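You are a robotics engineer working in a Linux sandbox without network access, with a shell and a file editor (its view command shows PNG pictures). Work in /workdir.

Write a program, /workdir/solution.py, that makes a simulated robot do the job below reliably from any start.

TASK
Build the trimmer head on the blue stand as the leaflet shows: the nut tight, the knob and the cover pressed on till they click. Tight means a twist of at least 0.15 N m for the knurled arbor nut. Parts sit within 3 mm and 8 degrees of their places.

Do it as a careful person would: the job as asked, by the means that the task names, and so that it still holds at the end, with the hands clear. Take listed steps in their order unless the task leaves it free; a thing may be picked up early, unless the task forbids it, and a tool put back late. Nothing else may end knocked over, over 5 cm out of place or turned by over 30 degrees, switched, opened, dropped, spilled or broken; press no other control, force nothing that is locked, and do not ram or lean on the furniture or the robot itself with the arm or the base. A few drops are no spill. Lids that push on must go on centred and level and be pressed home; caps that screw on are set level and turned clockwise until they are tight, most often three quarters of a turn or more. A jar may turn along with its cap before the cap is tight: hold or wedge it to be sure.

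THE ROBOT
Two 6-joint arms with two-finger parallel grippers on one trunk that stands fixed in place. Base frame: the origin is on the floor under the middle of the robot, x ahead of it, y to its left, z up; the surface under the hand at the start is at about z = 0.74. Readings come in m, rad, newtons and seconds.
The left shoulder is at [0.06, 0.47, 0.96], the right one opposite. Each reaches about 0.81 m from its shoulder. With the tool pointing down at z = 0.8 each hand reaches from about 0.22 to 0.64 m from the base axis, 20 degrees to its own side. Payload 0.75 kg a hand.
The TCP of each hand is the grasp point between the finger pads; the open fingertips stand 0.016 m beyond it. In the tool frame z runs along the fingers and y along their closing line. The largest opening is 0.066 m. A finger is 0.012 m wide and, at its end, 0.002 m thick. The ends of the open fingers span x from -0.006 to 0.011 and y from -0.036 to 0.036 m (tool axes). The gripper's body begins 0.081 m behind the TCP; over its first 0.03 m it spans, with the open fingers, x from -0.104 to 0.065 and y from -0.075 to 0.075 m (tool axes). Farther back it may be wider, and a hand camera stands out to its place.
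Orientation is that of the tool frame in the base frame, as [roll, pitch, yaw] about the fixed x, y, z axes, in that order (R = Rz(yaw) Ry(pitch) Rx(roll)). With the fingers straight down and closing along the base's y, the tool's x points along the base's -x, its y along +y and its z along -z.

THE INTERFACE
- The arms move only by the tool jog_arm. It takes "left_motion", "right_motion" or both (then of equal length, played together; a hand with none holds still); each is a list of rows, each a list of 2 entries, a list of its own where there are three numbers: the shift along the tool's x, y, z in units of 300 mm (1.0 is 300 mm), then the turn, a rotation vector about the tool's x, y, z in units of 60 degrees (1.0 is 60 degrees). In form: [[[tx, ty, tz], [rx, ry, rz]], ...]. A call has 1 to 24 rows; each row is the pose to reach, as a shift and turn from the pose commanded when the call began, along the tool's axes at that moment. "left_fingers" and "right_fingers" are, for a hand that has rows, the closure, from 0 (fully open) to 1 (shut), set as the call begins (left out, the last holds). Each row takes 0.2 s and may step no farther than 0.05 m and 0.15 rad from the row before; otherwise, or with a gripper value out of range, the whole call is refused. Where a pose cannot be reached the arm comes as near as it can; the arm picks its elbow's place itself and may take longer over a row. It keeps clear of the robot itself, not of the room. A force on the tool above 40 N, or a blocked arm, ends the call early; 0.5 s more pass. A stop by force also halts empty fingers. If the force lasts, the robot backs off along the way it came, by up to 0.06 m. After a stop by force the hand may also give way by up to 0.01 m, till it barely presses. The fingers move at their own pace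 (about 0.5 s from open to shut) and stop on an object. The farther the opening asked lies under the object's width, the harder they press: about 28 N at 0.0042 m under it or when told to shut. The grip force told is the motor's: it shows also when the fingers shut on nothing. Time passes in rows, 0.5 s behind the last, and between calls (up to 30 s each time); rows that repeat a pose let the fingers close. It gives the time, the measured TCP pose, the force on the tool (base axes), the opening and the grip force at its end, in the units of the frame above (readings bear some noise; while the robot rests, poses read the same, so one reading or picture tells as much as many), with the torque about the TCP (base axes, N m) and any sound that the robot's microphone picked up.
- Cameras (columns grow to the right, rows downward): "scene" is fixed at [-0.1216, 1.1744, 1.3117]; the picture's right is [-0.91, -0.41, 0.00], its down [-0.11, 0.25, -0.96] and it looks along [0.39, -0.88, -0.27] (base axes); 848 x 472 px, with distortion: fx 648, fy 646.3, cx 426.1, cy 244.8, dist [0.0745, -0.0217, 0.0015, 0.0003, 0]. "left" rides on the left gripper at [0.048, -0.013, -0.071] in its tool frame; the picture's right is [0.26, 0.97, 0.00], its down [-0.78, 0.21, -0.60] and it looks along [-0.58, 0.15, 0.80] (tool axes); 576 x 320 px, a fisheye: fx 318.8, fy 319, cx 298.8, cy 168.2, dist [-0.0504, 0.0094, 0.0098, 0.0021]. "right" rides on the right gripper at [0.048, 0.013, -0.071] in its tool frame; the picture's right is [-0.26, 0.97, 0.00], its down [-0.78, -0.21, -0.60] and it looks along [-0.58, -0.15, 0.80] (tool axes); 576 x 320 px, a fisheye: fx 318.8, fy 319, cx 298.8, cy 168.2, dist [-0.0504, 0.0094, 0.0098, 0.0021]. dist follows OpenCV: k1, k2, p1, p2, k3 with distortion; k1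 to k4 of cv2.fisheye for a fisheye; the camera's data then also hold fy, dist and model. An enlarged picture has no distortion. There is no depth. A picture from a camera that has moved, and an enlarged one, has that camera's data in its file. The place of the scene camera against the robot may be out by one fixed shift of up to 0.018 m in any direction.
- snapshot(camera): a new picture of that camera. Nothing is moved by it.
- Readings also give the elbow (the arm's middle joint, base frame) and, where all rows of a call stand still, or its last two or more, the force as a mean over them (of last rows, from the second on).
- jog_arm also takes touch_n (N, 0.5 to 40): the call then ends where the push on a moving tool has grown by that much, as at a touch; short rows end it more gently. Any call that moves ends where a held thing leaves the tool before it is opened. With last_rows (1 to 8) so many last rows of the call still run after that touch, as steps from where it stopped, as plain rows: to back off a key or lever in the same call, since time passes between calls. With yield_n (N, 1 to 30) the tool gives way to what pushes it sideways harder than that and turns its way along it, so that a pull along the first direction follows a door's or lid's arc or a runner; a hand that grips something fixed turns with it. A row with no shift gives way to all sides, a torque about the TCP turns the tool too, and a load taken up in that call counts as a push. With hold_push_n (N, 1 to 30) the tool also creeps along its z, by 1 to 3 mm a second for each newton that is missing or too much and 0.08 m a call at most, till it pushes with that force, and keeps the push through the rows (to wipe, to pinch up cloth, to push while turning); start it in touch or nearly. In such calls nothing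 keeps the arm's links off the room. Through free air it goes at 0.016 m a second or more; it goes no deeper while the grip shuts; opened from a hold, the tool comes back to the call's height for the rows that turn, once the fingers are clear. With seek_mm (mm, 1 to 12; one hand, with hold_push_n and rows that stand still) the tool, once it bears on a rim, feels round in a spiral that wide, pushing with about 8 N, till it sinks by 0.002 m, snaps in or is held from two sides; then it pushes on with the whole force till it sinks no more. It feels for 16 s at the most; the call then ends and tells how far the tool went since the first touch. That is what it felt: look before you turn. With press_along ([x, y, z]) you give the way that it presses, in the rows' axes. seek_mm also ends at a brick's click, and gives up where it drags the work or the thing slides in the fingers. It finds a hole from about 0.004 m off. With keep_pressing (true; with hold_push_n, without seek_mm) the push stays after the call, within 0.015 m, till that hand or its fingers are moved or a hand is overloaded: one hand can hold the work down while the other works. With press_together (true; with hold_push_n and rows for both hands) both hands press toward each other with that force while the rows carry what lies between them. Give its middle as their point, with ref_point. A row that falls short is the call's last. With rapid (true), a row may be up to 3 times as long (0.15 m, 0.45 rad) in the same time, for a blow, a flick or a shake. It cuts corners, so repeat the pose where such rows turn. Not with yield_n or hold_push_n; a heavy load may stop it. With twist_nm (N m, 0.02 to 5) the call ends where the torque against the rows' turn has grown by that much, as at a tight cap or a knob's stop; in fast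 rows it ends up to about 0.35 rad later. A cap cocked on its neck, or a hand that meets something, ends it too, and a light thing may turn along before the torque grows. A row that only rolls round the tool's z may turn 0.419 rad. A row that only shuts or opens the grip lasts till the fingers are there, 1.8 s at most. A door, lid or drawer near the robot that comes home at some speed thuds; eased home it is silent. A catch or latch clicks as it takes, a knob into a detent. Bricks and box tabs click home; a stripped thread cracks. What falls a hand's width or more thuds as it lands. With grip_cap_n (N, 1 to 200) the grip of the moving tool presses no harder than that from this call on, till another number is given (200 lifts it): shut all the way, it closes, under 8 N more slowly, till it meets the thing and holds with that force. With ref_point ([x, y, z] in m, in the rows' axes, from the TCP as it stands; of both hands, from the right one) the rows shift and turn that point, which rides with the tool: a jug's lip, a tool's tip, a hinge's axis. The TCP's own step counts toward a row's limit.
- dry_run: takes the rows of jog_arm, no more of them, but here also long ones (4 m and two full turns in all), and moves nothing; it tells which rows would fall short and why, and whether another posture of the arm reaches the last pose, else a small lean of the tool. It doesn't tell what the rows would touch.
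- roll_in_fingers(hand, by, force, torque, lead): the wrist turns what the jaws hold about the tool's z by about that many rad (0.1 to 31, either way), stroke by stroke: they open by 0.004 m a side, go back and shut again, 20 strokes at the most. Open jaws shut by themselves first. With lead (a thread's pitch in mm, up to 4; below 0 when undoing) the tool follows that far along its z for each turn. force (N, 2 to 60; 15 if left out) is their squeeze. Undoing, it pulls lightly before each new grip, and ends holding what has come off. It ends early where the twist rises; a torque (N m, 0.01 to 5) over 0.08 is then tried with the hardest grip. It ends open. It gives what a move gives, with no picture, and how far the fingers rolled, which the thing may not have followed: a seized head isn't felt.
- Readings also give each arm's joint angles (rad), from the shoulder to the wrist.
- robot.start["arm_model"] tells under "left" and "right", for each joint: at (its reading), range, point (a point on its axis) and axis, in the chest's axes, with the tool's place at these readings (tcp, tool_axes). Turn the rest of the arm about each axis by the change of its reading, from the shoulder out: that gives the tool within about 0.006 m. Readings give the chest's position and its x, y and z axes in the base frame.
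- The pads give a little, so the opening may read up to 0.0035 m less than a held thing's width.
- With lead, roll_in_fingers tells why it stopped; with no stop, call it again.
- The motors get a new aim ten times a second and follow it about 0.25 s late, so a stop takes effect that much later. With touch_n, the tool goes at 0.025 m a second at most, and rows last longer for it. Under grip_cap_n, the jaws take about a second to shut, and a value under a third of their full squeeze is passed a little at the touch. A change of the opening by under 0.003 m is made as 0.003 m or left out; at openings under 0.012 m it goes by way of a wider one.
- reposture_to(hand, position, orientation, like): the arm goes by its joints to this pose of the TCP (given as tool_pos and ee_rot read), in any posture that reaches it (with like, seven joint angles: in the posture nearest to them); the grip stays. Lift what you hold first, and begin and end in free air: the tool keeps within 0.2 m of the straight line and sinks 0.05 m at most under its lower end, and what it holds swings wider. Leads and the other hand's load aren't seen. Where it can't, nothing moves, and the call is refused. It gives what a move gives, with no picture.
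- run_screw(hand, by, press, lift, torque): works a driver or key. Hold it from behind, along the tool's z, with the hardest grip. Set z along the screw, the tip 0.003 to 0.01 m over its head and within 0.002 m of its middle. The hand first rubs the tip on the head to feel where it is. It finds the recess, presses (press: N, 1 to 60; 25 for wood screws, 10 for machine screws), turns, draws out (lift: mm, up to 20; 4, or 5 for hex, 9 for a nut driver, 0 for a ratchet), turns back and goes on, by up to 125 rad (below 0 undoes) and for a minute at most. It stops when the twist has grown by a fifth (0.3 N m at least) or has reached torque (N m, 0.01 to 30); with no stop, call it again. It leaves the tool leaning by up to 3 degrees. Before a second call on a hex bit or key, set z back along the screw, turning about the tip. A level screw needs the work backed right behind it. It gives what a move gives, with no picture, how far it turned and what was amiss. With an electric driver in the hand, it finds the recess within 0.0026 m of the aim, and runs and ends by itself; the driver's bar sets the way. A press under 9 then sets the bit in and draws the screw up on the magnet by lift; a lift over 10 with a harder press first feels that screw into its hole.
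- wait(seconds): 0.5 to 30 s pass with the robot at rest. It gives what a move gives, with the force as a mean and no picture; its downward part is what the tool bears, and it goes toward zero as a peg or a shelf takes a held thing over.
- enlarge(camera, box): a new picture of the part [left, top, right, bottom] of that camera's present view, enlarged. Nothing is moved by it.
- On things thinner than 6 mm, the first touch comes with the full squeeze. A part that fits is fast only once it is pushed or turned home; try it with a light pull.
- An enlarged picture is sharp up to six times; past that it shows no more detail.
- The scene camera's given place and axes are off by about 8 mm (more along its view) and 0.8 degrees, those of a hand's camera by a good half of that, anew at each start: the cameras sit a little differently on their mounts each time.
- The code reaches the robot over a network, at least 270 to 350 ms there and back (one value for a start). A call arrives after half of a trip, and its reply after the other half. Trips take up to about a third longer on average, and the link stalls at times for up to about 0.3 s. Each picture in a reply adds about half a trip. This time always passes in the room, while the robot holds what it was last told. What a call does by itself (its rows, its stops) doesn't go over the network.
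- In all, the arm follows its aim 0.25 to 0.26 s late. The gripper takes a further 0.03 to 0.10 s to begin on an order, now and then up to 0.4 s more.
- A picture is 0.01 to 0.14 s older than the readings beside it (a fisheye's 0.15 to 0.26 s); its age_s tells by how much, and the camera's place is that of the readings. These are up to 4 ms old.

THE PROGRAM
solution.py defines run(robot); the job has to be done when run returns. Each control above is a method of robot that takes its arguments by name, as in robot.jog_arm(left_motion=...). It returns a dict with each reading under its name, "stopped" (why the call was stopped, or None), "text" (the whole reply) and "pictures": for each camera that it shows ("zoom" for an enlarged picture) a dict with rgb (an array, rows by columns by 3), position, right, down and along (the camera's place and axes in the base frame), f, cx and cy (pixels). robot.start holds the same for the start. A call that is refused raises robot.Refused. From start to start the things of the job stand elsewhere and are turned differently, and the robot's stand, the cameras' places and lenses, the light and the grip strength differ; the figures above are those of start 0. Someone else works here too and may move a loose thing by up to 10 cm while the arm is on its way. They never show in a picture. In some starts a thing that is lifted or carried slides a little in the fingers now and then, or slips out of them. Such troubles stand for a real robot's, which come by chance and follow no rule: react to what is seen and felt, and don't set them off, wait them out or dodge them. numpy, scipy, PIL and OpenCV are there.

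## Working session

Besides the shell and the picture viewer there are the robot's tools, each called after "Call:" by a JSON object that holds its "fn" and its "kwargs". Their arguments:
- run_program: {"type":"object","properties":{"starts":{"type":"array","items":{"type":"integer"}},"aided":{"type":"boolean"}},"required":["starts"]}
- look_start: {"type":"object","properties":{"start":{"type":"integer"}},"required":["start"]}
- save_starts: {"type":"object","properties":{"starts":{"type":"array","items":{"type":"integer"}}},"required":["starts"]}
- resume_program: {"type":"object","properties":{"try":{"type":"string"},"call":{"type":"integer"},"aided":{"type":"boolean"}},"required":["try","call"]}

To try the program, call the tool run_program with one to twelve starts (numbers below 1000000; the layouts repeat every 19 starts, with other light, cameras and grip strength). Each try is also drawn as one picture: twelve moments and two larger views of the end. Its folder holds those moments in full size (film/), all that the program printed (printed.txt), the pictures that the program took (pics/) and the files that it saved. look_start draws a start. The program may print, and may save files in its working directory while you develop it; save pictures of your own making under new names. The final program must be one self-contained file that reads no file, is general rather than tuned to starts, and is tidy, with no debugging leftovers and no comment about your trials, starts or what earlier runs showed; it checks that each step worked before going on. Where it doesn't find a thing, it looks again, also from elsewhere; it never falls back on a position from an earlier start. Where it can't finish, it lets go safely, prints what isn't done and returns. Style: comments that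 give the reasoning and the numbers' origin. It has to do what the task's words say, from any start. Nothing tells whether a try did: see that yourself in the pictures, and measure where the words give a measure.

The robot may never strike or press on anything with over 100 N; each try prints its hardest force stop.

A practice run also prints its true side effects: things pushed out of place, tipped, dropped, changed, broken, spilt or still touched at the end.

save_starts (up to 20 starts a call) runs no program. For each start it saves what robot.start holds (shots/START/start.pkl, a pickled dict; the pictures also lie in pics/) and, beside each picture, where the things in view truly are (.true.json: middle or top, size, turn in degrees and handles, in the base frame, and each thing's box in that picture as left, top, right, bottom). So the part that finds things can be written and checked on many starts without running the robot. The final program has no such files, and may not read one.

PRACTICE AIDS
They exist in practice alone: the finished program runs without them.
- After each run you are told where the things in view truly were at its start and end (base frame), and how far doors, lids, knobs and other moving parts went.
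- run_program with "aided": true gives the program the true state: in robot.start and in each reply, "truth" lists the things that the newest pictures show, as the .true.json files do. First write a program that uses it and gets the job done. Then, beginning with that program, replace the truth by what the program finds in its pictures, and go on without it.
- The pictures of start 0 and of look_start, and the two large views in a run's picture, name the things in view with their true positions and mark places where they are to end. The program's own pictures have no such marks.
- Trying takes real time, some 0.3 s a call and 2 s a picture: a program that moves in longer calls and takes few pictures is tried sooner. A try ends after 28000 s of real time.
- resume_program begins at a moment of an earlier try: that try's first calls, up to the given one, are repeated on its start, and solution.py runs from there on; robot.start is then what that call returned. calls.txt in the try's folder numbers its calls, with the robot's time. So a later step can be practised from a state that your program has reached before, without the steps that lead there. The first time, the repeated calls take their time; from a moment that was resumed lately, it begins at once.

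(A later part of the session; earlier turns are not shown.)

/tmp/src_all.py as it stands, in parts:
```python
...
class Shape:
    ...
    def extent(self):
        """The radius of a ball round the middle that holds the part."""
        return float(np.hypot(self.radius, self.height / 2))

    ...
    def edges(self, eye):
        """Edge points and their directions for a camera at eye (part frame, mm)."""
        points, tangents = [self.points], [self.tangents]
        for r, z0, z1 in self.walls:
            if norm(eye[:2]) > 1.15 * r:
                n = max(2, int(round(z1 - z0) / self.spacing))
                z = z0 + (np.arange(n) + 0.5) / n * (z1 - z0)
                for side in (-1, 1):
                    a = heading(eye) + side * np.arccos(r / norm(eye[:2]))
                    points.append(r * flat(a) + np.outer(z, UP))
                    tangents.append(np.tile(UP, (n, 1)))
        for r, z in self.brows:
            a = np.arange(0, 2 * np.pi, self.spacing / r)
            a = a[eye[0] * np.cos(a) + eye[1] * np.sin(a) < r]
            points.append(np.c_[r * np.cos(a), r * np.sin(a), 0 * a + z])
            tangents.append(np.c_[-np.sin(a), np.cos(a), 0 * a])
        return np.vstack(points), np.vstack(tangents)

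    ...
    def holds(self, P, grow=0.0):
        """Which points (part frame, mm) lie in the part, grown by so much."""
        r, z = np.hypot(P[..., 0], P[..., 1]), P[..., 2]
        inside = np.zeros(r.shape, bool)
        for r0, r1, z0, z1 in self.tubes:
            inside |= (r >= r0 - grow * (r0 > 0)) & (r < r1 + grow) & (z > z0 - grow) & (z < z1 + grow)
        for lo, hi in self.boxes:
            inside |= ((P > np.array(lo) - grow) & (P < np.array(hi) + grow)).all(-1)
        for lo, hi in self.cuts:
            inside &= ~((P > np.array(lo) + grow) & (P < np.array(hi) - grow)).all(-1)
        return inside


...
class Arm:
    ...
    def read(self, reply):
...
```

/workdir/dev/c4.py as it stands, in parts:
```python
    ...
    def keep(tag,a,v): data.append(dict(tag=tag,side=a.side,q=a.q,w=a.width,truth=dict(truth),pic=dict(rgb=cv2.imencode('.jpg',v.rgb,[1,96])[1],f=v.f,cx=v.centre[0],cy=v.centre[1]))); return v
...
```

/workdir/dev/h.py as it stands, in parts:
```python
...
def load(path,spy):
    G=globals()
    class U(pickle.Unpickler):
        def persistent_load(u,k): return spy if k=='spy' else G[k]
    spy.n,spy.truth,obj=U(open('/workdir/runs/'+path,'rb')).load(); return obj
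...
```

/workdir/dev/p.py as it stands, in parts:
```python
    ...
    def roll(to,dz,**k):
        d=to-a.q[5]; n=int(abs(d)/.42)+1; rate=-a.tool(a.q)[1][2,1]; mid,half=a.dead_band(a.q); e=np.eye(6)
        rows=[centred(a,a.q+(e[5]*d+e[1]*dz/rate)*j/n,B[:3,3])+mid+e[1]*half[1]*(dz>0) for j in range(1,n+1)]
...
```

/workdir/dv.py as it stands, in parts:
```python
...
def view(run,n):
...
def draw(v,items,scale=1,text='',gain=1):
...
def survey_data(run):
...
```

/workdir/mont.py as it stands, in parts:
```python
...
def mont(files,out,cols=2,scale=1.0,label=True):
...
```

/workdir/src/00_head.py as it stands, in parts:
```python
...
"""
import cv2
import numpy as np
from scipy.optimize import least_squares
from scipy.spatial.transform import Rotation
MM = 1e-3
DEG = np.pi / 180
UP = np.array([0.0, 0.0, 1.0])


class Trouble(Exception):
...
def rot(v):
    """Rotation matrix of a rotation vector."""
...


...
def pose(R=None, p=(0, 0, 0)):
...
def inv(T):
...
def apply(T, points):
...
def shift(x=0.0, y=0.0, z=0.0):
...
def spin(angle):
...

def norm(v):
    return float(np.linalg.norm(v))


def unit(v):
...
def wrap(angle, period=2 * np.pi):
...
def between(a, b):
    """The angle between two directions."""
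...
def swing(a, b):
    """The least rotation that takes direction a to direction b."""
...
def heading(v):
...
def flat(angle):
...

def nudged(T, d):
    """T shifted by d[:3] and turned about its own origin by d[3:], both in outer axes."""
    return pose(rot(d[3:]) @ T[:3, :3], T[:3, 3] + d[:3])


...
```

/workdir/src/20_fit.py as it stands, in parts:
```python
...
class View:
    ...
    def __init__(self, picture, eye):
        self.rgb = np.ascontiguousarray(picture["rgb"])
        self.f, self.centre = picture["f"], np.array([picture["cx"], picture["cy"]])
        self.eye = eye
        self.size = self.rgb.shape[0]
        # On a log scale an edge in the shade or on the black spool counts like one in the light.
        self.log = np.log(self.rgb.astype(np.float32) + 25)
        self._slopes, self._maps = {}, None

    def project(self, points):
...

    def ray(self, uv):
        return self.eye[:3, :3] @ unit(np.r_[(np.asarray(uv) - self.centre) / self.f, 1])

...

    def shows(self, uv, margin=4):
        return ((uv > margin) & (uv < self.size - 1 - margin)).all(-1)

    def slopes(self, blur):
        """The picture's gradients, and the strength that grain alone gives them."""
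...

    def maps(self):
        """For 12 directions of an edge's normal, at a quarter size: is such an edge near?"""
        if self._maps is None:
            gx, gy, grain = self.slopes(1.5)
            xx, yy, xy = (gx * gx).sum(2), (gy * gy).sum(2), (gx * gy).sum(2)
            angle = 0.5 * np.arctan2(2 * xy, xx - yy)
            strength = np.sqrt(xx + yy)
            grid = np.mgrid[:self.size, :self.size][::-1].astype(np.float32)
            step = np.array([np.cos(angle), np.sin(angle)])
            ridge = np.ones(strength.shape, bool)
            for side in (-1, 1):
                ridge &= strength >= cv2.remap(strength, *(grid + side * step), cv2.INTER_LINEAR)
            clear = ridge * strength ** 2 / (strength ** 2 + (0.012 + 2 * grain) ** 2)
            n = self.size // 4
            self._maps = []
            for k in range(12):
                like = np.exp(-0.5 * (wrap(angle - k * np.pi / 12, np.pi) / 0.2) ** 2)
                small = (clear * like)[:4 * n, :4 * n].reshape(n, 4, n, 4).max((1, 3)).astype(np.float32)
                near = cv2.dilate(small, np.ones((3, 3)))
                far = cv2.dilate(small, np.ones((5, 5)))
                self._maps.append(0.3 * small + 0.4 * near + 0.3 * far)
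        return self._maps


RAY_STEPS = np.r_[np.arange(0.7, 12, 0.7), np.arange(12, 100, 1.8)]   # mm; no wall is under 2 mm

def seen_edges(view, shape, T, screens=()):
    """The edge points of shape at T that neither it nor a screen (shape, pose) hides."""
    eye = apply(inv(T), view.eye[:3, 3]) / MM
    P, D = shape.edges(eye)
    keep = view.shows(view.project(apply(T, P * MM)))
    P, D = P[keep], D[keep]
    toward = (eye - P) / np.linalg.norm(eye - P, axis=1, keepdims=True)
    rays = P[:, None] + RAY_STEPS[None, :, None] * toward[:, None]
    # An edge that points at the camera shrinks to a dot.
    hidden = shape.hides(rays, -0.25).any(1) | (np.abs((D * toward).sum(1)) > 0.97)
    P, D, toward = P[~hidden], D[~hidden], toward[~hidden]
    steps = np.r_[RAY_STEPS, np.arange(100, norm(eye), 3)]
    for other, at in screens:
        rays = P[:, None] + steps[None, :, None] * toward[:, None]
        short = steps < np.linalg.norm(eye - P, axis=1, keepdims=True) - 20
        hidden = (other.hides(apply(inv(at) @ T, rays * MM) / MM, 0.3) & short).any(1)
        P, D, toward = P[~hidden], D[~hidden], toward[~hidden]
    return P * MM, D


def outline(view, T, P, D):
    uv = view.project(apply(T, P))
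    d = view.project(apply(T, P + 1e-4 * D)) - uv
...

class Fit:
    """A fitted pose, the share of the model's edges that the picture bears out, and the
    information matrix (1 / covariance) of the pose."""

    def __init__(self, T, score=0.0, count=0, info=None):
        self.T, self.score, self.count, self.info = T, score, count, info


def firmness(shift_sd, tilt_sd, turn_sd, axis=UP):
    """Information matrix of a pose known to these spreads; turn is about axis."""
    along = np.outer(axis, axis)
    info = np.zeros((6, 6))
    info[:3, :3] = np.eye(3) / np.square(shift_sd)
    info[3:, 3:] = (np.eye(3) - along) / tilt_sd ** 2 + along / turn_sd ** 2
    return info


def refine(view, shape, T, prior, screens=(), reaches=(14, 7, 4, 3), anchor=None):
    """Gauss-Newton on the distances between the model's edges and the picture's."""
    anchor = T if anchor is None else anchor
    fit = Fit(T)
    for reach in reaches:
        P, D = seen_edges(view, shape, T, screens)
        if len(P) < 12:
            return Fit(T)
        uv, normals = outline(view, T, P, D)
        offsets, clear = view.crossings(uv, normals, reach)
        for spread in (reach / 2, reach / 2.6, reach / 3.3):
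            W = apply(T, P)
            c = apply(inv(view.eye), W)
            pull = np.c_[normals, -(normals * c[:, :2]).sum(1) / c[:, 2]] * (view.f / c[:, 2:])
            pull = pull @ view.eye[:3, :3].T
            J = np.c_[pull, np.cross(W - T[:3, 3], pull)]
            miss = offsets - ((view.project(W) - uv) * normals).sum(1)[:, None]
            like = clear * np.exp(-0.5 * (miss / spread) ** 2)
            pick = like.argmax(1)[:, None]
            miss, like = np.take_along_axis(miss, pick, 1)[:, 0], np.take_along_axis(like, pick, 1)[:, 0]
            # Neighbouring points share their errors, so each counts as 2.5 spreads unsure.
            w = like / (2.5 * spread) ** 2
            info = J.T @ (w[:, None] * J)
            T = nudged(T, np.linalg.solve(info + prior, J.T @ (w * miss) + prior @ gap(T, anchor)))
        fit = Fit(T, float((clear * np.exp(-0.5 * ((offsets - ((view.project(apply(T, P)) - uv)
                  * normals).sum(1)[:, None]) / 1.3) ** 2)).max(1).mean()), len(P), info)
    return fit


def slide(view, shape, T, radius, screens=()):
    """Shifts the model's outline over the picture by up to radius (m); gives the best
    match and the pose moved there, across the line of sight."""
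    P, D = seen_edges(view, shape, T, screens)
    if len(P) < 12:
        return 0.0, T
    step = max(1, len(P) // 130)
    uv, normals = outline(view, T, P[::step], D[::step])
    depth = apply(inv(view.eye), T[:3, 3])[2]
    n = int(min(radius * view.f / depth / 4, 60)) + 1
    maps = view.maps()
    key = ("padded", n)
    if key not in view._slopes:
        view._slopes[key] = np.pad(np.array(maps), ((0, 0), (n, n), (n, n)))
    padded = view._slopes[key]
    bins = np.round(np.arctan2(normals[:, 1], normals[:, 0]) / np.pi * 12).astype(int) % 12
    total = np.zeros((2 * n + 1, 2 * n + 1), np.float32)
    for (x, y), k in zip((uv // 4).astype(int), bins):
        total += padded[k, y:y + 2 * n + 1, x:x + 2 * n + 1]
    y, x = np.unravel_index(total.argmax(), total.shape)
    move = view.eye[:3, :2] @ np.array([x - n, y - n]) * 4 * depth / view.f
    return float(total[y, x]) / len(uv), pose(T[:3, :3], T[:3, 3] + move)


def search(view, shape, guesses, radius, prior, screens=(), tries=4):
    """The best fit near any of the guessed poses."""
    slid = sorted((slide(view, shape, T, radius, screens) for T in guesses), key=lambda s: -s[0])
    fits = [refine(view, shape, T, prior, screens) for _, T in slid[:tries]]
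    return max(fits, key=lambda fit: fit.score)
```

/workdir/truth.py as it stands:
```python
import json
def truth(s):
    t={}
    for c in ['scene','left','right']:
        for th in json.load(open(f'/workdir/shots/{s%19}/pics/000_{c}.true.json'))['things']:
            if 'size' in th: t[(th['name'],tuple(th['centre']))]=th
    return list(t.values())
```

View /workdir/v/a.png

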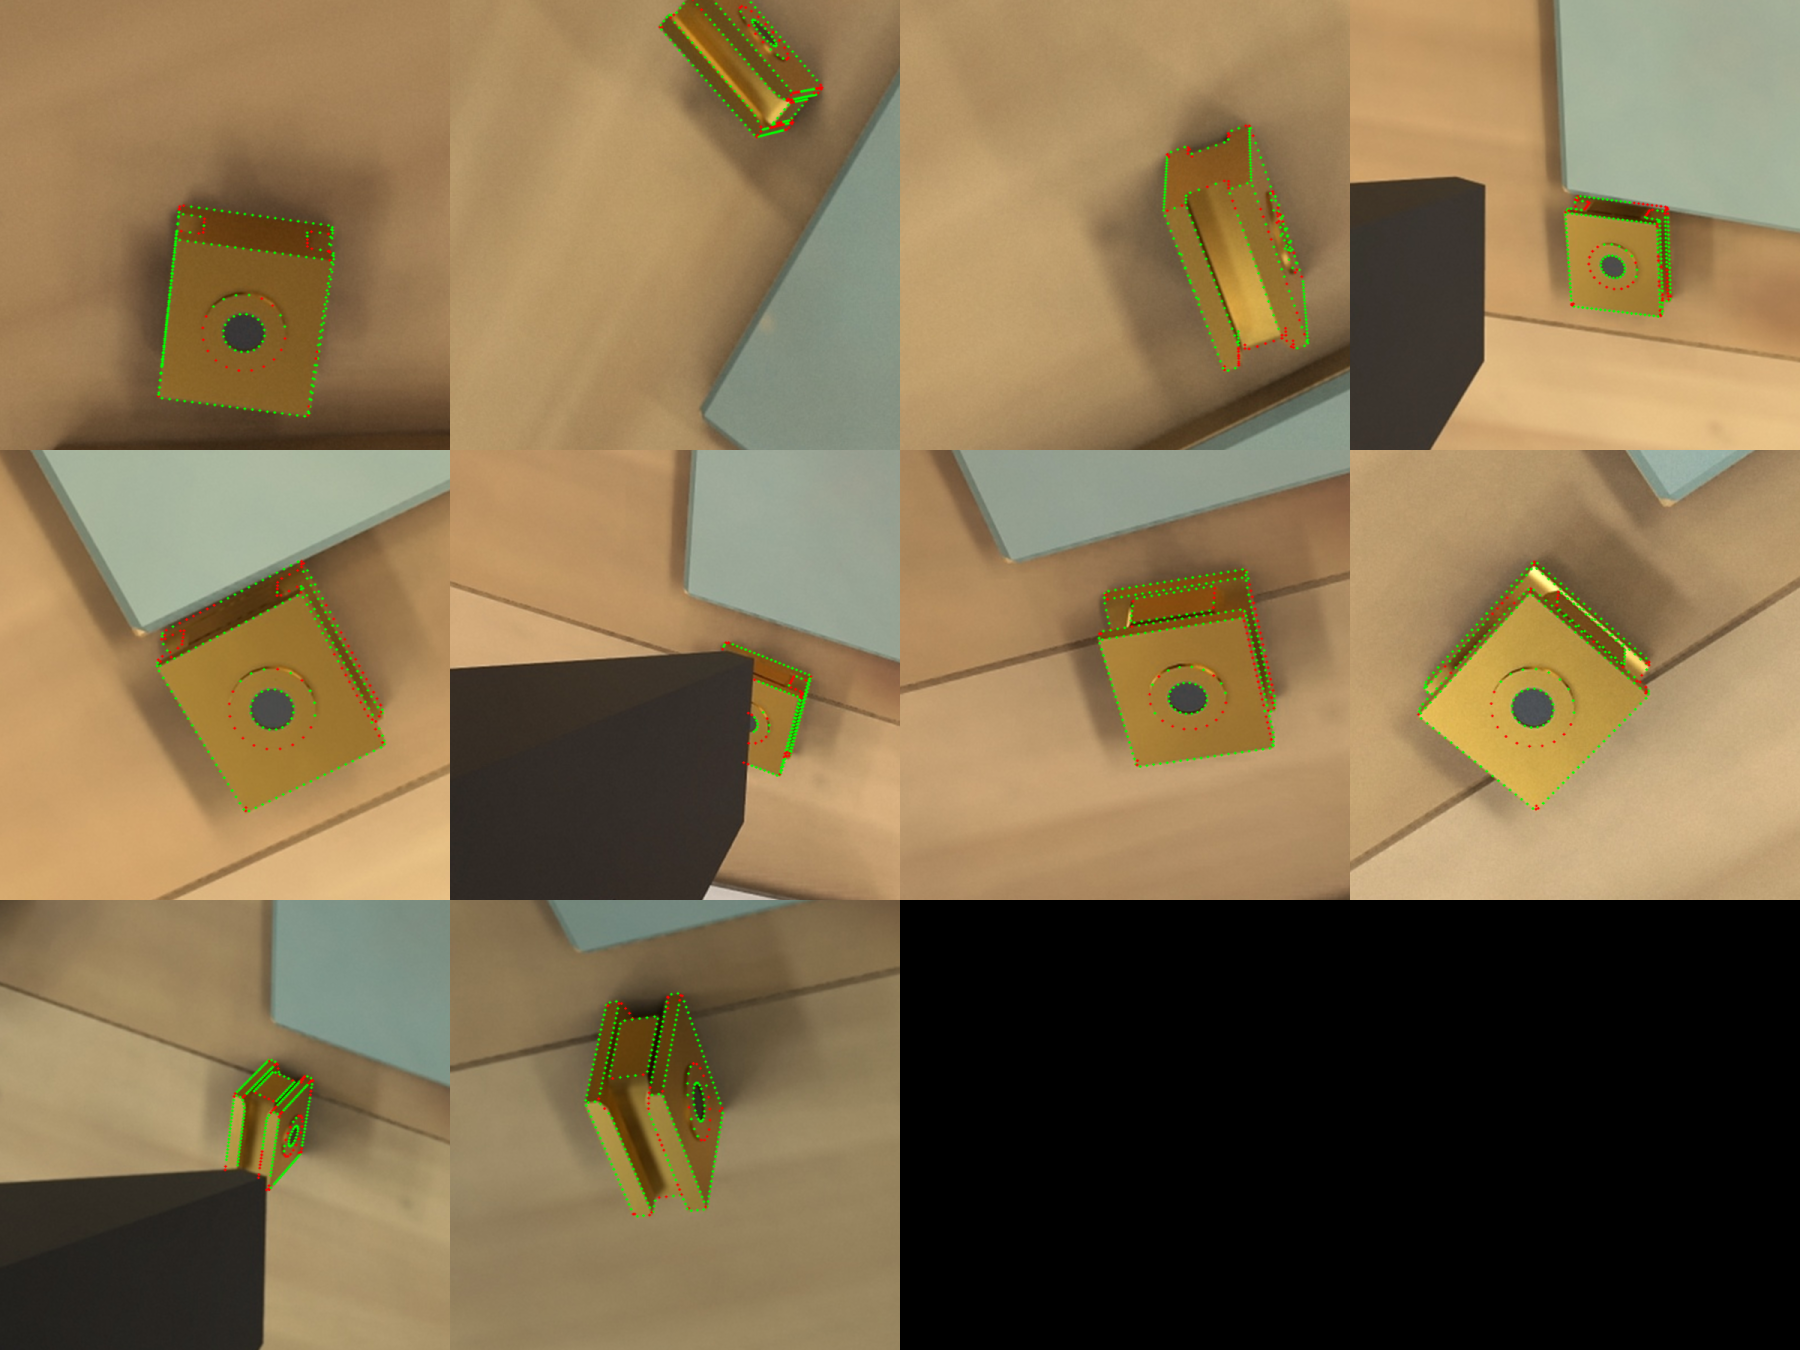

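```bash
cd /workdir && cp -r src src_ctx3 && python3 - <<'E'
import re
p='src/00_head.py'; s=open(p).read()
s=s.replace('''import cv2
import numpy as np
''','''from collections import namedtuple
from functools import cached_property
from itertools import product

import cv2
import numpy as np
''')
s=s.replace('''UP = np.array([0.0, 0.0, 1.0])
''','''UP = np.array([0.0, 0.0, 1.0])
TABLE = 0.74
''')
s=s.replace('''def norm(v):''','''def raised(T, height):
    return shift(z=height) @ T


def norm(v):''')
s=s.replace('''def nudged(T, d):''','''def levelled(T):
    return shift(*T[:3, 3]) @ spin(heading(T[:, 0]))


def nudged(T, d):''')
open(p,'w').write(s)
E
cat > src/10_shape.py <<'E'

# ----------------------------------------------------------------------- part models

# How a part can rest on a flat top, as turns from upright.
UPRIGHT, UPSIDE_DOWN = np.eye(3), rot([0, np.pi, 0])
ON_X = [rot([0, side * np.pi / 2, 0]) for side in (1, -1)]
ON_Y = [rot([side * np.pi / 2, 0, 0]) for side in (1, -1)]


class Shape:
    """The edges that a part shows in a picture, and the solids that it is made of (mm).
    Its origin is the middle of its underside."""

    def __init__(self, name, colour, spacing, fold=0, rests=(UPRIGHT,)):
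        self.name, self.colour, self.rests = name, colour, rests
        self.spacing = spacing      # between the sampled points of an edge
        self.fold = fold            # how often its look repeats round its z; 0 for always
        self.round = fold < 2       # it may be gripped and seated at any turn
        self.either_end = False     # it may be seated with either end up
        self.sure = 0.5             # true fits score 0.6 to 0.9, chance ones up to 0.4
        self.points = np.zeros((0, 3))
        self.tangents = np.zeros((0, 3))
        self.walls = []             # (r, low z, high z): their outlines depend on the view
        self.brows = []             # rounded rims (r, z), which show only as an outline
        self.tubes = []             # (inner r, outer r, low z, high z)
        self.boxes, self.cuts = [], []

    @cached_property
    def height(self):
        return max([tube[3] for tube in self.tubes] + [hi[2] for _, hi in self.boxes]) * MM

    @cached_property
    def radius(self):
        return max([tube[1] for tube in self.tubes] + [norm(hi[:2]) for _, hi in self.boxes]) * MM

    @cached_property
    def extent(self):
        """The radius of a ball round the middle that holds the part."""
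        return float(np.hypot(self.radius, self.height / 2))

    @cached_property
    def skin(self):
        """Points of the surface, a millimetre apart, in metres."""
        r, h = int(self.radius / MM) + 2, int(self.height / MM) + 3
        grid = np.mgrid[-r:r + 1, -r:r + 1, -1:h].transpose(1, 2, 3, 0).astype(np.float32)
        solid = self.holds(grid, 0.4)
        core = np.all([np.roll(solid, step, axis) for step, axis in product((1, -1), range(3))], 0)
        return grid[solid & ~core] * MM

    def middle(self, T):
        return apply(T, UP * self.height / 2)

    def centred(self, R, middle):
        """The pose with this turn and this middle."""
        return pose(R, middle) @ shift(z=-self.height / 2)

    def flipped(self, T):
        return self.centred(T[:3, :3] @ UPSIDE_DOWN, self.middle(T))

    def drop(self, R):
        """How far the lowest point lies under the middle when the part is turned by R."""
        return float(R[2, 2] * self.height / 2 - (self.skin @ R[2]).min())

    def rested(self, T):
        """T set exactly as the part rests on a flat top; None if it is tilted beyond a fit's error."""
        for rest in self.rests:
            up = T[:3, :3] @ rest[2]
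            if self.round and abs(rest[2, 2]) < 0.5:
                up = UP - T[:3, 2] * T[2, 2]
            if between(up, UP) < 4 * DEG:
                return self.centred(swing(up, UP) @ T[:3, :3], self.middle(T))
        return None

    def nearest(self, seat, T):
        """Of the poses that are as good as seat, the one nearest to T."""
        if self.either_end and T[:3, 2] @ seat[:3, 2] < 0:
            seat = self.flipped(seat)
        D = inv(seat) @ T
        turn = np.arctan2(D[1, 0] - D[0, 1], D[0, 0] + D[1, 1])
        return seat @ spin(turn if self.round else turn - wrap(turn, np.pi))

    # --- edges

    def add(self, points, tangents):
        self.points = np.vstack([self.points, points])
        self.tangents = np.vstack([self.tangents, tangents])

    def ring(self, r, z, keep=None):
        n = max(12, int(2 * np.pi * round(r) / self.spacing))
        a = (np.arange(n) + 0.5) * 2 * np.pi / n
        if keep:
            a = a[keep(a)]
        self.add(np.c_[r * np.cos(a), r * np.sin(a), 0 * a + z], np.c_[-np.sin(a), np.cos(a), 0 * a])

    def path(self, *corners):
        for a, b in zip(np.array(corners, float), np.array(corners[1:], float)):
            n = max(2, int(round(norm(b - a)) / self.spacing))
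            self.add(a + np.outer((np.arange(n) + 0.5) / n, b - a), np.tile(unit(b - a), (n, 1)))

    def rectangle(self, x, y, z):
        self.path((x, y, z), (-x, y, z), (-x, -y, z), (x, -y, z), (x, y, z))

    def edges(self, eye):
        """Edge points and their directions for a camera at eye (part frame, mm)."""
        points, tangents = [self.points], [self.tangents]
        for r, z0, z1 in self.walls:
            if norm(eye[:2]) > 1.15 * r:
                n = max(2, int(round(z1 - z0) / self.spacing))
                z = z0 + (np.arange(n) + 0.5) / n * (z1 - z0)
                for side in (-1, 1):
                    a = heading(eye) + side * np.arccos(r / norm(eye[:2]))
                    points.append(r * flat(a) + np.outer(z, UP))
                    tangents.append(np.tile(UP, (n, 1)))
        for r, z in self.brows:
            a = np.arange(0, 2 * np.pi, self.spacing / r)
            a = a[eye[0] * np.cos(a) + eye[1] * np.sin(a) < r]
            points.append(np.c_[r * np.cos(a), r * np.sin(a), 0 * a + z])
            tangents.append(np.c_[-np.sin(a), np.cos(a), 0 * a])
        return np.vstack(points), np.vstack(tangents)

    # --- solids

    def holds(self, P, grow=0.0):
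        """Which points (part frame, mm) lie in the part, grown by so much."""
        r, z = np.hypot(P[..., 0], P[..., 1]), P[..., 2]
        inside = np.zeros(r.shape, bool)
        for r0, r1, z0, z1 in self.tubes:
            inside |= (r >= r0 - grow * (r0 > 0)) & (r < r1 + grow) & (z > z0 - grow) & (z < z1 + grow)
        for lo, hi in self.boxes:
            inside |= in_box(P, lo, hi, grow)
        for lo, hi in self.cuts:
            inside &= ~in_box(P, lo, hi, -grow)
        return inside

    def hides(self, P, grow):
        return self.holds(P, grow)


def in_box(P, lo, hi, grow):
    inside = True
    for k in range(3):
        inside = inside & (P[..., k] > lo[k] - grow) & (P[..., k] < hi[k] + grow)
    return inside

E
cat > src/15_parts.py <<'E'

# The sizes below were measured by fitting the models to pictures taken from many sides.

def stand_shape():
    s = Shape("stand", "blue", 2.5, fold=2)
    for r, z in (65.7, 2), (65.7, 14), (63.7, 16), (20.75, 16), (20.75, 29.4), (20.3, 30):
        s.ring(r, z)
    s.walls = [(20.75, 16, 29.4)]
    s.spacing = 1.2
    s.ring(3.95, 51.45)
    for x, y, z in (11, 5.95, 30), (11, 5.95, 33.4), (9.95, 4.95, 34.4):     # the key
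        s.rectangle(x, y, z)
    s.tubes = [(0, 65.7, 0, 14), (0, 63.7, 0, 16), (0, 20.75, 0, 29.4), (0, 20.3, 0, 30),
               (0, 5, 0, 50.4), (0, 3.95, 0, 51.45)]
    s.boxes = [((-11, -5.95, 0), (11, 5.95, 33.4)), ((-9.95, -4.95, 0), (9.95, 4.95, 34.4))]
    return s


def housing_shape():
    """A cup with the key's hole in its floor and a slot at either end of its x."""
    s = Shape("housing", "grey", 2.2, fold=2)
    for r, z in (47.8, 42), (44.9, 42), (47.75, 0), (43.8, 5):
        s.ring(r, z, keep=lambda a: np.abs(np.sin(a)) > 0.3)
    s.spacing = 1.3
    for z in 0, 5:
        s.rectangle(11.4, 6.43, z)
    for x in -47.3, -43.35, 43.35, 47.3:
        s.path((x, 6.35, 39), (x, 6.35, 12.9), (x, -6.35, 12.9), (x, -6.35, 39))
    s.tubes = [(0, 47.75, 0, 5), (44.9, 47.75, 0, 42), (43.8, 47.75, 0, 40.5)]
    s.cuts = [((-11.4, -6.43, -5), (11.4, 6.43, 6)), ((-60, -6.35, 12.9), (60, 6.35, 60))]
    return s


def washer_shape():
    s = Shape("washer", "grey", 1.0, rests=(UPRIGHT, UPSIDE_DOWN))
    s.either_end = True
    for r, z in (15.9, 3), (15.9, 0), (5.4, 3), (5.4, 0.65):
        s.ring(r, z)
    s.tubes = [(5.4, 15.9, 0.6, 3), (6, 15.9, 0, 3)]
    return s


def nut_shape():
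    s = Shape("nut", "brass", 0.9, rests=(UPRIGHT, UPSIDE_DOWN, *ON_X))
    s.either_end = True
    for r, z in (9.87, 16), (10.16, 1.05), (5.26, 16), (5.26, 1.05):
        s.ring(r, z)
    s.walls = [(10.16, 1, 15)]
    s.tubes = [(5.26, 10.16, 1, 15), (5.26, 9.87, 1, 16), (6.3, 9.2, 0, 16)]
    return s


def eyelet_shape():
    """An H in section; its two faces look along x, and its grooves widen at the bottom."""
    s = Shape("eyelet", "brass", 0.9, fold=2, rests=(UPRIGHT, UPSIDE_DOWN, *ON_X, *ON_Y))
    a = np.arange(20) * np.pi / 10
    for i in 1, -1:
        s.path((i * 5, -9, 20), (i * 5, 9, 20))
        s.path((-2.45, i * 6, 20), (2.45, i * 6, 20))
        s.path((i * 5, -9, 0), (i * 5, 9, 0), (i * 3.3, 9, 0), (i * 3.3, -9, 0), (i * 5, -9, 0))
        for j in 1, -1:
            s.path((i * 5, j * 9, 0), (i * 5, j * 9, 20), (i * 2.45, j * 9, 20), (i * 2.45, j * 6, 20))
            s.path((i * 2.45, j * 9, 20), (i * 2.45, j * 9, 1.5))
        for r in 2.4, 4.8:      # the boss on the face and the dark hole in it
            s.add(np.c_[0 * a + i * 5.65, r * np.cos(a), 10 + r * np.sin(a)],
                  np.c_[0 * a, -np.sin(a), np.cos(a)])
    s.rectangle(2.45, 5.2, 0)
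    s.boxes = [((-5, -9, 0), (-3.3, 9, 20)), ((3.3, -9, 0), (5, 9, 20)),
               ((-5, -9, 1.5), (-2.45, 9, 20)), ((2.45, -9, 1.5), (5, 9, 20)),
               ((-5, -6, 1.5), (5, 6, 20)), ((-2.45, -5.2, 0), (2.45, 5.2, 20))]
    return s


class Spring(Shape):
    """Six turns of wire, closer at the ends. Its edges are the wire's two outlines."""

    RADIUS, WIRE = 12.35, 0.95
    TURNS, HEIGHTS = [0, 1, 5, 6], [1.05, 3.2, 24.8, 26.95]

    def __init__(self):
        super().__init__("spring", "wire", 3, fold=1, rests=(UPRIGHT, UPSIDE_DOWN, *ON_X))
        self.either_end = True
        self.sure = 0.33    # the shiny wire mirrors what is behind it, so fewer edges show
        t = (np.arange(150) + 0.5) / 25
        a = 2 * np.pi * t
        wire = np.c_[self.RADIUS * np.cos(a), self.RADIUS * np.sin(a), np.interp(t, self.TURNS, self.HEIGHTS)]
        self.add(wire, [unit(d) for d in np.gradient(wire, axis=0)])
        self.tubes = [(self.RADIUS - self.WIRE, self.RADIUS + self.WIRE, 0, 28)]

    def edges(self, eye):
        aside = np.cross(self.tangents, eye - self.points)
        aside *= self.WIRE / np.linalg.norm(aside, axis=1, keepdims=True)
        return np.vstack([self.points + aside, self.points - aside]), np.vstack([self.tangents] * 2)

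    def hides(self, P, grow):
        near = self.holds(P)
        x, y, z = P[near].T
        turns = (np.arctan2(y, x) / (2 * np.pi) % 1)[:, None] + np.arange(6)
        rise = np.abs(z[:, None] - np.interp(turns, self.TURNS, self.HEIGHTS)).min(1)
        near[near] = np.hypot(np.hypot(x, y) - self.RADIUS, rise) < self.WIRE + grow / 3
        return near


def spool_shape():
    s = Shape("spool", "black", 2)
    for r, z in (37.8, 0.2), (37.8, 3), (37.8, 18.1), (37.8, 21), (18.85, 21), (18.85, 41.5):
        s.ring(r, z)
    s.walls = [(18.85, 21, 41.5)]
    s.spacing = 1.3
    for r, z in (7.86, 41.5), (7.86, 48.35), (6.46, 50):      # the peg
        s.ring(r, z)
    s.tubes = [(0, 37.8, 0, 3), (0, 33, 0, 21), (0, 37.8, 18.1, 21), (0, 18.85, 0, 41.5),
               (0, 7.86, 0, 48.35), (0, 6.46, 0, 50)]
    return s


def knob_shape():
    s = Shape("knob", "purple", 1.5)
    s.ring(16.76, 20.7)
    s.ring(19.73, 0.9)
    s.walls, s.brows = [(19.73, 1, 15.7)], [(19.73, 15.7)]
    s.tubes = [(0, 19.73, 0.9, 15.7), (0, 16.76, 0, 20.7)]
    return s


def cover_shape():
    s = Shape("cover", "purple", 2)
    for r, z in (48.8, 8.4), (48.8, 10), (26.35, 10), (26.35, 24), (21.3, 24), (21.3, 8.4):
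        s.ring(r, z)
    s.walls = [(26.35, 10, 24)]
    s.tubes = [(21.3, 48.8, 8.4, 10), (21.3, 26.35, 8.4, 24), (41, 43.5, 0, 9)]
    return s


def slab(name, x, y, z):
    s = Shape(name, None, 1, fold=2)
    s.boxes = [((-x / 2, -y / 2, 0), (x / 2, y / 2, z))]
    return s


STAND, HOUSING, WASHER, NUT = stand_shape(), housing_shape(), washer_shape(), nut_shape()
EYELET, SPRING, SPOOL, KNOB, COVER = eyelet_shape(), Spring(), spool_shape(), knob_shape(), cover_shape()
# The parts lie on and round two green boards; the washer lies across a batten on one of them.
BOARD_TOP = TABLE + 9 * MM
BATTEN = slab("batten", 10, 44, 8)


class Head(Shape):
    """The stand with the parts that sit on it: (shape, pose on the stand) pairs."""

    def __init__(self, members):
        super().__init__("stand", "blue", 1, fold=2)
        self.members = members
        self.radius = STAND.radius
        self.skin = np.vstack([apply(T, shape.skin) for shape, T in members])
        self.height = self.skin[:, 2].max()

    def place(self, shape):
        return next(T for member, T in self.members if member is shape)

    def edges(self, eye):
        points, tangents = [], []
        for shape, T in self.members:
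            if shape in (STAND, HOUSING, COVER):    # the others are small or sit loosely
                P, D = shape.edges(apply(inv(T), eye * MM) / MM)
                points.append(apply(T, P * MM) / MM)
                tangents.append(D @ T[:3, :3].T)
        return np.vstack(points), np.vstack(tangents)

    def hides(self, P, grow):
        near = (np.hypot(P[..., 0], P[..., 1]) < self.radius / MM + 1) & (P[..., 2] < self.height / MM + 1)
        Q = P[near] * MM
        near[near] = np.any([shape.hides(apply(inv(T), Q) / MM, grow) for shape, T in self.members], 0)
        return near


class Fingers(Shape):
    """Both fingers at an opening (m), in the frame of their tips: two hollow wedges."""

    def __init__(self, opening):
        super().__init__("fingers", "black", 1.3, fold=1)
        self.half = opening / MM / 2
        self.height, self.extent = 0, 0.12
        for side in (-1, 1):
            def corner(x, z, out=0.0):
                return x, side * (self.half + out - 0.097 * z), z
            self.path(corner(-22.65, -51), corner(-5.05, 0), corner(5.05, 0), corner(14.25, -46))
            self.path(corner(-12.61, -51), corner(-1.08, -17.78), corner(4.62, -46))
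            self.path(corner(5.05, 0, 1.65), corner(14.53, -46, 16.95))

    @staticmethod
    def section(back):
        """A wedge's bounds in x, and in y outward from the pad, so far behind its tip."""
        return -5.05 - 0.345 * back, 5.05 + 0.2 * back, 0.097 * back, 1.65 + 0.38 * back

    @cached_property
    def skin(self):
        back = np.r_[0:60:2.5, 60:100:8]
        far, near, inner, outer = self.section(back)
        near = near + np.interp(back, [42, 55, 75, 100], [0, 15, 12, 0])       # the knuckle
        lines = [(x, y) for x in (far, near) for y in (inner, outer)] + [(0 * back, outer)]
        return np.vstack([np.c_[x, side * (self.half + y), -back] for side in (-1, 1) for x, y in lines]) * MM

    def holds(self, P, grow=0.0):
        x, y, back = P[..., 0], np.abs(P[..., 1]) - self.half, -P[..., 2]
        far, near, inner, outer = self.section(back)
        wedge = (x > far - grow) & (x < near + grow)
        knuckle = np.hypot(x - 16, back - 60) < 15 + grow
        return (back > -grow) & (back < 100) & (wedge | knuckle) & (y > inner - grow) & (y < outer + grow)

E
python3 - <<'E'
p='/workdir/src/20_fit.py'; s=open(p).read()
a=s.index('    steps = np.r_[RAY_STEPS, np.arange(100'); b=s.index('    return P * MM, D')
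s=s[:a]+'''    steps = np.r_[RAY_STEPS, np.arange(100, norm(eye), 3)]
    for other, at in screens:
        into = inv(at) @ T
        start, way = apply(into, P * MM) / MM, toward @ into[:3, :3].T
        aside = np.cross(UP * other.height / 2 / MM - start, way)
        hidden = np.linalg.norm(aside, axis=1) < other.extent / MM + 1
        rays = start[hidden, None] + steps[None, :, None] * way[hidden, None]
        short = steps < np.linalg.norm(eye - P[hidden], axis=1, keepdims=True) - 20
        hidden[hidden] = (other.hides(rays, 0.3) & short).any(1)
        P, D, toward = P[~hidden], D[~hidden], toward[~hidden]
'''+s[b:]
a=s.index('    def ray(self'); b=s.index('    def shows(')
s=s[:a]+s[b:]
a=s.index('class Fit:'); b=s.index('def firmness')
s=s[:a]+'''# A fitted pose, the share of the model's edge points that the picture bears out, and their number.
Fit = namedtuple("Fit", "T score count", defaults=(0.0, 0))


'''+s[b:]
s=s.replace('''reaches=(14, 7, 4, 3), anchor=None):
    """Gauss-Newton on the distances between the model's edges and the picture's."""
    anchor = T if anchor is None else anchor
    fit = Fit(T)
''','''reaches=(14, 7, 4, 3)):
    """Gauss-Newton on the distances between the model's edges and the picture's, which are
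    sought within ever fewer pixels."""
    anchor = T
''')
a=s.index('        fit = Fit(T, float('); b=s.index('def slide')
s=s[:a]+'''    miss = offsets - ((view.project(apply(T, P)) - uv) * normals).sum(1)[:, None]
    return Fit(T, float((clear * np.exp(-0.5 * (miss / 1.3) ** 2)).max(1).mean()), len(P))


'''+s[b:]
s=s.replace('''        self._slopes, self._maps = {}, None''','''        self._slopes = {}''')
a=s.index('    def maps(self):'); b=s.index('RAY_STEPS =')
s=s[:a]+'''    @cached_property
    def maps(self):
        """For 12 directions of an edge's normal, at a quarter size: is such an edge near?"""
        gx, gy, grain = self.slopes(1.5)
        xx, yy, xy = (gx * gx).sum(2), (gy * gy).sum(2), (gx * gy).sum(2)
        angle, strength = 0.5 * np.arctan2(2 * xy, xx - yy), np.sqrt(xx + yy)
        grid = np.mgrid[:self.size, :self.size][::-1].astype(np.float32)
        step = np.array([np.cos(angle), np.sin(angle)])
        ridge = np.ones(strength.shape, bool)
        for side in (-1, 1):
            ridge &= strength >= cv2.remap(strength, *(grid + side * step), cv2.INTER_LINEAR)
        clear = ridge * strength ** 2 / (strength ** 2 + (0.012 + 2 * grain) ** 2)
        n, maps = self.size // 4, []
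        for k in range(12):
            like = np.exp(-0.5 * (wrap(angle - k * np.pi / 12, np.pi) / 0.2) ** 2)
            small = (clear * like)[:4 * n, :4 * n].reshape(n, 4, n, 4).max((1, 3)).astype(np.float32)
            near, far = cv2.dilate(small, np.ones((3, 3))), cv2.dilate(small, np.ones((5, 5)))
            maps.append(np.pad(0.3 * small + 0.4 * near + 0.3 * far, MAP_RIM))
        return maps


MAP_RIM = 60        # cells of padding, which let an outline slide over the picture's border
'''+s[b:]
a=s.index('    n = int(min(radius * view.f'); b=s.index('    bins = np.round')
s=s[:a]+'''    n = min(int(radius * view.f / depth / 4) + 1, MAP_RIM)
'''+s[b:]
s=s.replace('''zip((uv // 4).astype(int), bins):
        total += padded[k, y:''','''zip((uv // 4).astype(int) + MAP_RIM - n, bins):
        total += view.maps[k][y:''')
s=s.rstrip()+'''


def prior_for(shape, T, shift_sd, turn_sd):
    """The picture tells nothing of a plain round part's turn, so that is pinned."""
    return firmness(shift_sd, turn_sd, 2 * turn_sd if shape.fold else 1e-3, T[:3, 2])


def all_turns(shape):
    """Turns to every tilt in which a part may come to lean on something."""
    step = 22.5 if shape is EYELET else 15 if len(shape.rests) > 1 else 11
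    spins = np.arange(0, 180, step) * DEG if shape is EYELET else [0]
    return [rot(flat(way) * tilt) @ rot(UP * turn)
            for tilt in np.arange(step, 91 if len(shape.rests) > 1 else 34, step) * DEG
            for way in np.arange(0, 2 * np.pi, step * DEG / np.sin(tilt)) for turn in spins]


def identify(view, shape, point, radius, levels, screens):
    """Fits a part of unknown pose that is seen near point and rests at one of these heights."""
    eye = view.eye[:3, 3]
    ray = (point - eye) / (point - eye)[2]

    def best_of(turns):
        guesses = [shape.centred(R, eye + ray * (level + shape.drop(R) - eye[2]))
                   for R, level in product(turns, levels)]
        fit = search(view, shape, guesses, radius, (0.006, 0.1), screens)
        if shape.fold and shape is not EYELET:      # its rings are found; now the key, slots or coils
            guesses = [fit.T @ spin(k * np.pi / 6 / shape.fold) for k in range(12)]
            fit = search(view, shape, guesses, 3 * MM, (0.006, 0.1), screens, tries=6)
        return fit

    # Rests that differ only in which end is which look so much alike that one of them will do.
    rests = shape.rests[::2]
    fit = best_of([rot(UP * k * np.pi / 12) @ R for R in rests
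                   for k in range(12 if shape is EYELET or R is not UPRIGHT else 1)])
    if fit.score < shape.sure + 0.22 and not isinstance(shape, Head):
        leaning = best_of(all_turns(shape))
        if leaning.score > fit.score + 0.06:
            return leaning
    return fit


def end_evidence(view, shape, T, screens):
    """Above 0 if the picture shows the part's ends as T has them, below if swapped. Edges
    count for it by as much as they are borne out better than by chance."""
    fits = [refine(view, shape, at, firmness(MM, 0.02, 0.02), screens, (4, 3)) for at in (T, shape.flipped(T))]
    as_is, swapped = [fit.count * (fit.score - 0.25) for fit in fits]
    return as_is - swapped

'''
s=s.replace('''def search(view, shape, guesses, radius, prior, screens=(), tries=4):
    """The best fit near any of the guessed poses."""''','''def search(view, shape, guesses, radius, spreads, screens=(), tries=4):
    """The best fit within radius of any guessed pose; spreads are of their distance and tilt."""''')
s=s.replace("fits = [refine(view, shape, T, prior, screens) for _, T in slid[:tries]]","fits = [refine(view, shape, T, prior_for(shape, T, *spreads), screens) for _, T in slid[:tries]]")
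open(p,'w').write(s)
E
cat > src/25_colour.py <<'E'

# ------------------------------------------------------------------- clues by colour

# Tests on a pixel's log red / green (r), log blue / green (b) and log brightness (v), each less
# that of the wooden table, which takes out the light and the camera's cast. The bounds lie
# midway between the values measured on the parts and on what is round them.
COLOURS = {
    "green": lambda r, b, v: np.hypot(r + 0.28, b - 0.23) < 0.055,
    "blue": lambda r, b, v: (r < -0.3) & (b > 0.42),
    "purple": lambda r, b, v: (r > -0.05) & (b > 0.48),
    "brass": lambda r, b, v: (b < -0.2) | ((v > 0.15) & (r < -0.1) & (b < 0.1)),
    "grey": lambda r, b, v: (b > 0.285) & (b < 0.43) & (r > -0.3) & (r < -0.1) & (v > -1.1),
    "black": lambda r, b, v: (b > 0.2) & (r < -0.1) & (v < -0.5),
    "wire": lambda r, b, v: (np.abs(v - cv2.medianBlur(v, 5)) > 0.05) & (r < 0) & (b > 0) & (b < 0.43),
}
CELL = 0.002
GRID = np.mgrid[0.15:0.9:CELL, -0.75:0.75:CELL].transpose(1, 2, 0)     # the table, seen from above


def fisheye(lens, eye, points):
    """Where points lie in a hand camera's whole picture."""
    c = apply(inv(eye), points)
    aside = np.linalg.norm(c[..., :2], axis=-1, keepdims=True) + 1e-12
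    angle = np.minimum(np.arctan2(aside, c[..., 2:]), 1.4)
    bent = angle * np.polyval(list(lens["dist"])[::-1] + [1], angle ** 2)
    return [lens["cx"], lens["cy"]] + lens["f"] * bent * c[..., :2] / aside


class Glance:
    """A hand camera's whole picture, for finding where to look closer."""

    def __init__(self, picture, eye, screens):
        self.lens, self.eye = picture, eye
        log = np.log(cv2.GaussianBlur(picture["rgb"], (0, 0), 0.6).astype(np.float32) + 8)
        tints = np.array([log[..., 0] - log[..., 1], log[..., 2] - log[..., 1], log.mean(2)])
        wood = (tints[0] > 0.1) & (tints[1] < -0.2) & (tints[1] > -0.7)
        usual = np.array([0.2, -0.34, 5.0], np.float32)
        self.tints = tints - (np.median(tints[:, wood], 1) if wood.mean() > 0.03 else usual)[:, None, None]
        self.free = np.ones(wood.shape, np.uint8)
        for shape, T in screens:
            for piece in np.array_split(shape.skin, 2 if isinstance(shape, Fingers) else 1):
                pixels = fisheye(picture, eye, apply(T, piece)).astype(np.int32)
                cv2.fillConvexPoly(self.free, cv2.convexHull(pixels), 0)
        self.free = cv2.erode(self.free, np.ones((13, 13)))

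    def from_above(self, colour, z):
        """Where on the level plane at z the picture shows that colour (None: anything)."""
        mask = self.free * COLOURS[colour](*self.tints) if colour else self.free
        pixels = fisheye(self.lens, self.eye, np.dstack([GRID, np.full(GRID.shape[:2], z)]))
        return cv2.remap(mask.astype(np.float32), pixels.astype(np.float32), None, cv2.INTER_LINEAR)

    def clues(self, shape):
        """Patches of the part's colour and size, as (strength, point); a full one has 0.45."""
        z = TABLE + 5 * MM + min(shape.height / 2, 0.02) * (shape.colour != "blue")
        patch = self.from_above(shape.colour, z)
        if shape.colour in ("blue", "wire"):    # fills in the stand's grey hub and the spring's bore
            patch = cv2.morphologyEx(patch, cv2.MORPH_CLOSE, disc(0.5 * shape.radius / CELL))
        size = 0.6 * shape.extent / CELL
        match = cv2.GaussianBlur(patch, (0, 0), size) - cv2.GaussianBlur(patch, (0, 0), 2 * size)
        peaks = (match == cv2.dilate(match, disc(4))) & (match > 0.04)
        return [(float(strength), np.r_[xy, z]) for strength, xy in zip(match[peaks], GRID[peaks])]


def disc(radius):
    return cv2.getStructuringElement(cv2.MORPH_ELLIPSE, (2 * int(radius) + 1,) * 2)


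def find_boards(glances):
    """The green boards, as (shape, pose) pairs."""
    green, seen = (sum(glance.from_above(colour, BOARD_TOP) for glance in glances) for colour in ("green", None))
    mask = cv2.morphologyEx((green > 0.3 * np.maximum(seen, 1)).astype(np.uint8), cv2.MORPH_OPEN, disc(3))
    count, labels = cv2.connectedComponents(mask)
    boards = []
    for label in range(1, count):
        cells = GRID[labels == label]
        if len(cells) * CELL ** 2 > 0.012:      # a board has 0.04 square metres, less what lies on it
            middle, sides, degrees = cv2.minAreaRect((cells / MM).astype(np.float32))
            boards.append((slab("board", *np.add(sides, 2), 9),
                           shift(*np.multiply(middle, MM), TABLE) @ spin(degrees * DEG)))
    return boards

E
cat > t5.py <<'E'
from dv import *
SH={s.name:s for s in(HOUSING,WASHER,NUT,EYELET,SPRING,SPOOL,KNOB,COVER)}
ims=[]
for run in sorted(glob.glob('runs/028_*'))[int(sys.argv[1])::2]:
    for i,d in enumerate(survey_data(run)):
        if isinstance(d['tag'],str): continue
        t=d['tag'][1]; v=d['v']; sh=SH[t['name'].split()[-1]]; t0=time.time(); c=np.array(t['centre'])
        lv=[TABLE,BOARD_TOP]+[BOARD_TOP+.008]*(sh is WASHER)
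        f=identify(v,sh,c,.02,lv,d['sc']); dt=time.time()-t0
        o={NUT:EYELET,EYELET:NUT,WASHER:SPRING,SPRING:WASHER,KNOB:NUT}.get(sh)
        g=identify(v,o,c,.02,lv,d['sc']) if o else Fit(0)
        tl=between(f.T[:3,2],UP)/DEG; bad=abs(tl-t['tilt'])>3 or f.score<sh.sure+.1
        print(run[-2:],i,sh.name,t['tilt'],'%.2f n%d tilt %.0f dz %.1f  %.1fs  other %.2f'%(f.score,f.count,tl,(sh.middle(f.T)[2]-c[2])*1e3,dt,g.score),'BAD'*int(bad))
        if bad and f.count>60: ims.append(draw(v,[(sh,f.T,d['sc'])],text=f'{run[-2:]} {i} {f.score:.2f}'))
pickle.dump(ims,open(f'/tmp/i{sys.argv[1]}.pkl','wb'))
E
export OMP_NUM_THREADS=1 OPENBLAS_NUM_THREADS=1; (python3 t5.py 0 >/tmp/o0 2>&1 & python3 t5.py 1 > /tmp/o1 2>&1; wait); cat /tmp/o0 /tmp/o1 | awk '{print $3,$5,$11,$13,$14}' | sort | awk '{a[$1]=a[$1]" "$2"/"$4"/"$3} END{for(k in a)print k,a[k]}'; grep -h -e BAD -e Error /tmp/o0 /tmp/o1; python3 -c "
from dv import *
mont(sum([pickle.load(open(f'/tmp/i{k}.pkl','rb')) for k in(0,1)],[])[:12],'v/a.png',4,.7)"
```

```text
washer  0.75/0.15/0.2s 0.75/0.22/0.2s 0.79/0.23/0.2s 0.80/0.21/0.2s 0.87/0.25/0.2s 0.87/0.25/0.2s
nut  0.77/0.47/0.2s 0.81/0.44/0.2s 0.81/0.82/0.6s 0.84/0.31/0.2s 0.86/0.43/0.2s 0.88/0.42/0.2s 0.89/0.43/0.2s 0.89/0.44/0.2s 0.90/0.40/0.2s 0.92/0.47/0.2s
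eyelet  0.00/0.00/2.7s 0.54/0.35/3.3s 0.61/0.61/3.3s 0.64/0.60/3.6s 0.67/0.66/3.4s 0.68/0.77/3.2s 0.69/1.00/3.3s 0.69/0.47/3.7s 0.70/0.64/3.7s 0.72/0.82/0.5s 0.73/0.61/0.4s 0.73/0.47/0.5s 0.73/0.00/2.7s 0.73/0.50/3.4s 0.74/0.48/0.5s 0.75/0.66/0.5s 0.75/0.69/0.5s 0.77/0.46/0.5s 0.77/0.62/0.5s 0.79/0.48/0.5s 0.80/0.69/0.4s 0.80/0.62/0.5s 0.82/0.57/0.5s 0.84/0.58/0.5s
spool  0.73/0.00/0.2s 0.73/0.00/0.2s 0.74/0.00/0.2s 0.74/0.00/0.2s 0.76/0.00/0.2s 0.77/0.00/0.2s 0.77/0.00/0.2s 0.79/0.00/0.2s 0.80/0.00/0.2s 0.81/0.00/0.7s 0.82/0.00/0.2s 0.82/0.00/0.6s 0.82/0.00/0.7s 0.83/0.00/0.6s
knob  0.73/0.33/0.4s 0.74/0.34/0.3s 0.76/0.39/0.4s 0.78/0.37/0.4s 0.80/0.39/0.4s 0.84/0.35/0.1s 0.85/0.33/0.2s 0.86/0.83/0.2s 0.86/0.58/0.4s
spring  0.59/0.34/0.4s 0.60/0.38/0.4s 0.62/0.50/0.4s 0.65/0.43/0.4s 0.67/0.50/0.4s 0.70/0.49/0.4s 0.72/0.69/0.4s 0.73/0.57/0.4s
cover  0.84/0.00/0.2s 0.84/0.00/0.2s 0.85/0.00/0.2s 0.85/0.00/0.2s 0.85/0.00/0.2s 0.85/0.00/0.2s 0.86/0.00/0.2s 0.86/0.00/0.2s 0.88/0.00/0.2s 0.89/0.00/0.2s 0.89/0.00/0.2s 0.90/0.00/0.2s 0.90/0.00/0.2s 0.90/0.00/0.2s 0.91/0.00/0.2s 0.92/0.00/0.2s
housing  0.59/0.00/1.3s 0.63/0.00/1.1s 0.65/0.00/1.2s 0.67/0.00/1.3s 0.68/0.00/1.3s 0.71/0.00/1.4s 0.75/0.00/0.5s 0.77/0.00/0.5s 0.77/0.00/0.5s 0.77/0.00/1.1s 0.77/0.00/1.2s 0.78/0.00/1.2s 0.79/0.00/0.4s 0.79/0.00/0.5s 0.79/0.00/0.5s 0.80/0.00/0.4s 0.82/0.00/1.3s
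38 10 eyelet 0 0.00 n0 tilt 0 dz 0.0  2.7s  other 0.00 BAD
40 9 housing 0 0.59 n550 tilt 0 dz -0.6  1.3s  other 0.00 BAD
49 13 eyelet 90 0.73 n18 tilt 45 dz 17.6  2.7s  other 0.00 BAD
52 24 spring 0 0.62 n175 tilt 3 dz -12.2  0.4s  other 0.50 BAD
39 11 nut 0 0.81 n22 tilt 61 dz 12.9  0.6s  other 0.82 BAD
39 15 eyelet 90 0.54 n308 tilt 90 dz 0.1  3.3s  other 0.35 BAD
47 10 eyelet 0 0.70 n288 tilt 4 dz -0.3  3.7s  other 0.64 BAD
55 10 eyelet 0 0.72 n89 tilt 91 dz -1.1  0.5s  other 0.82 BAD
```

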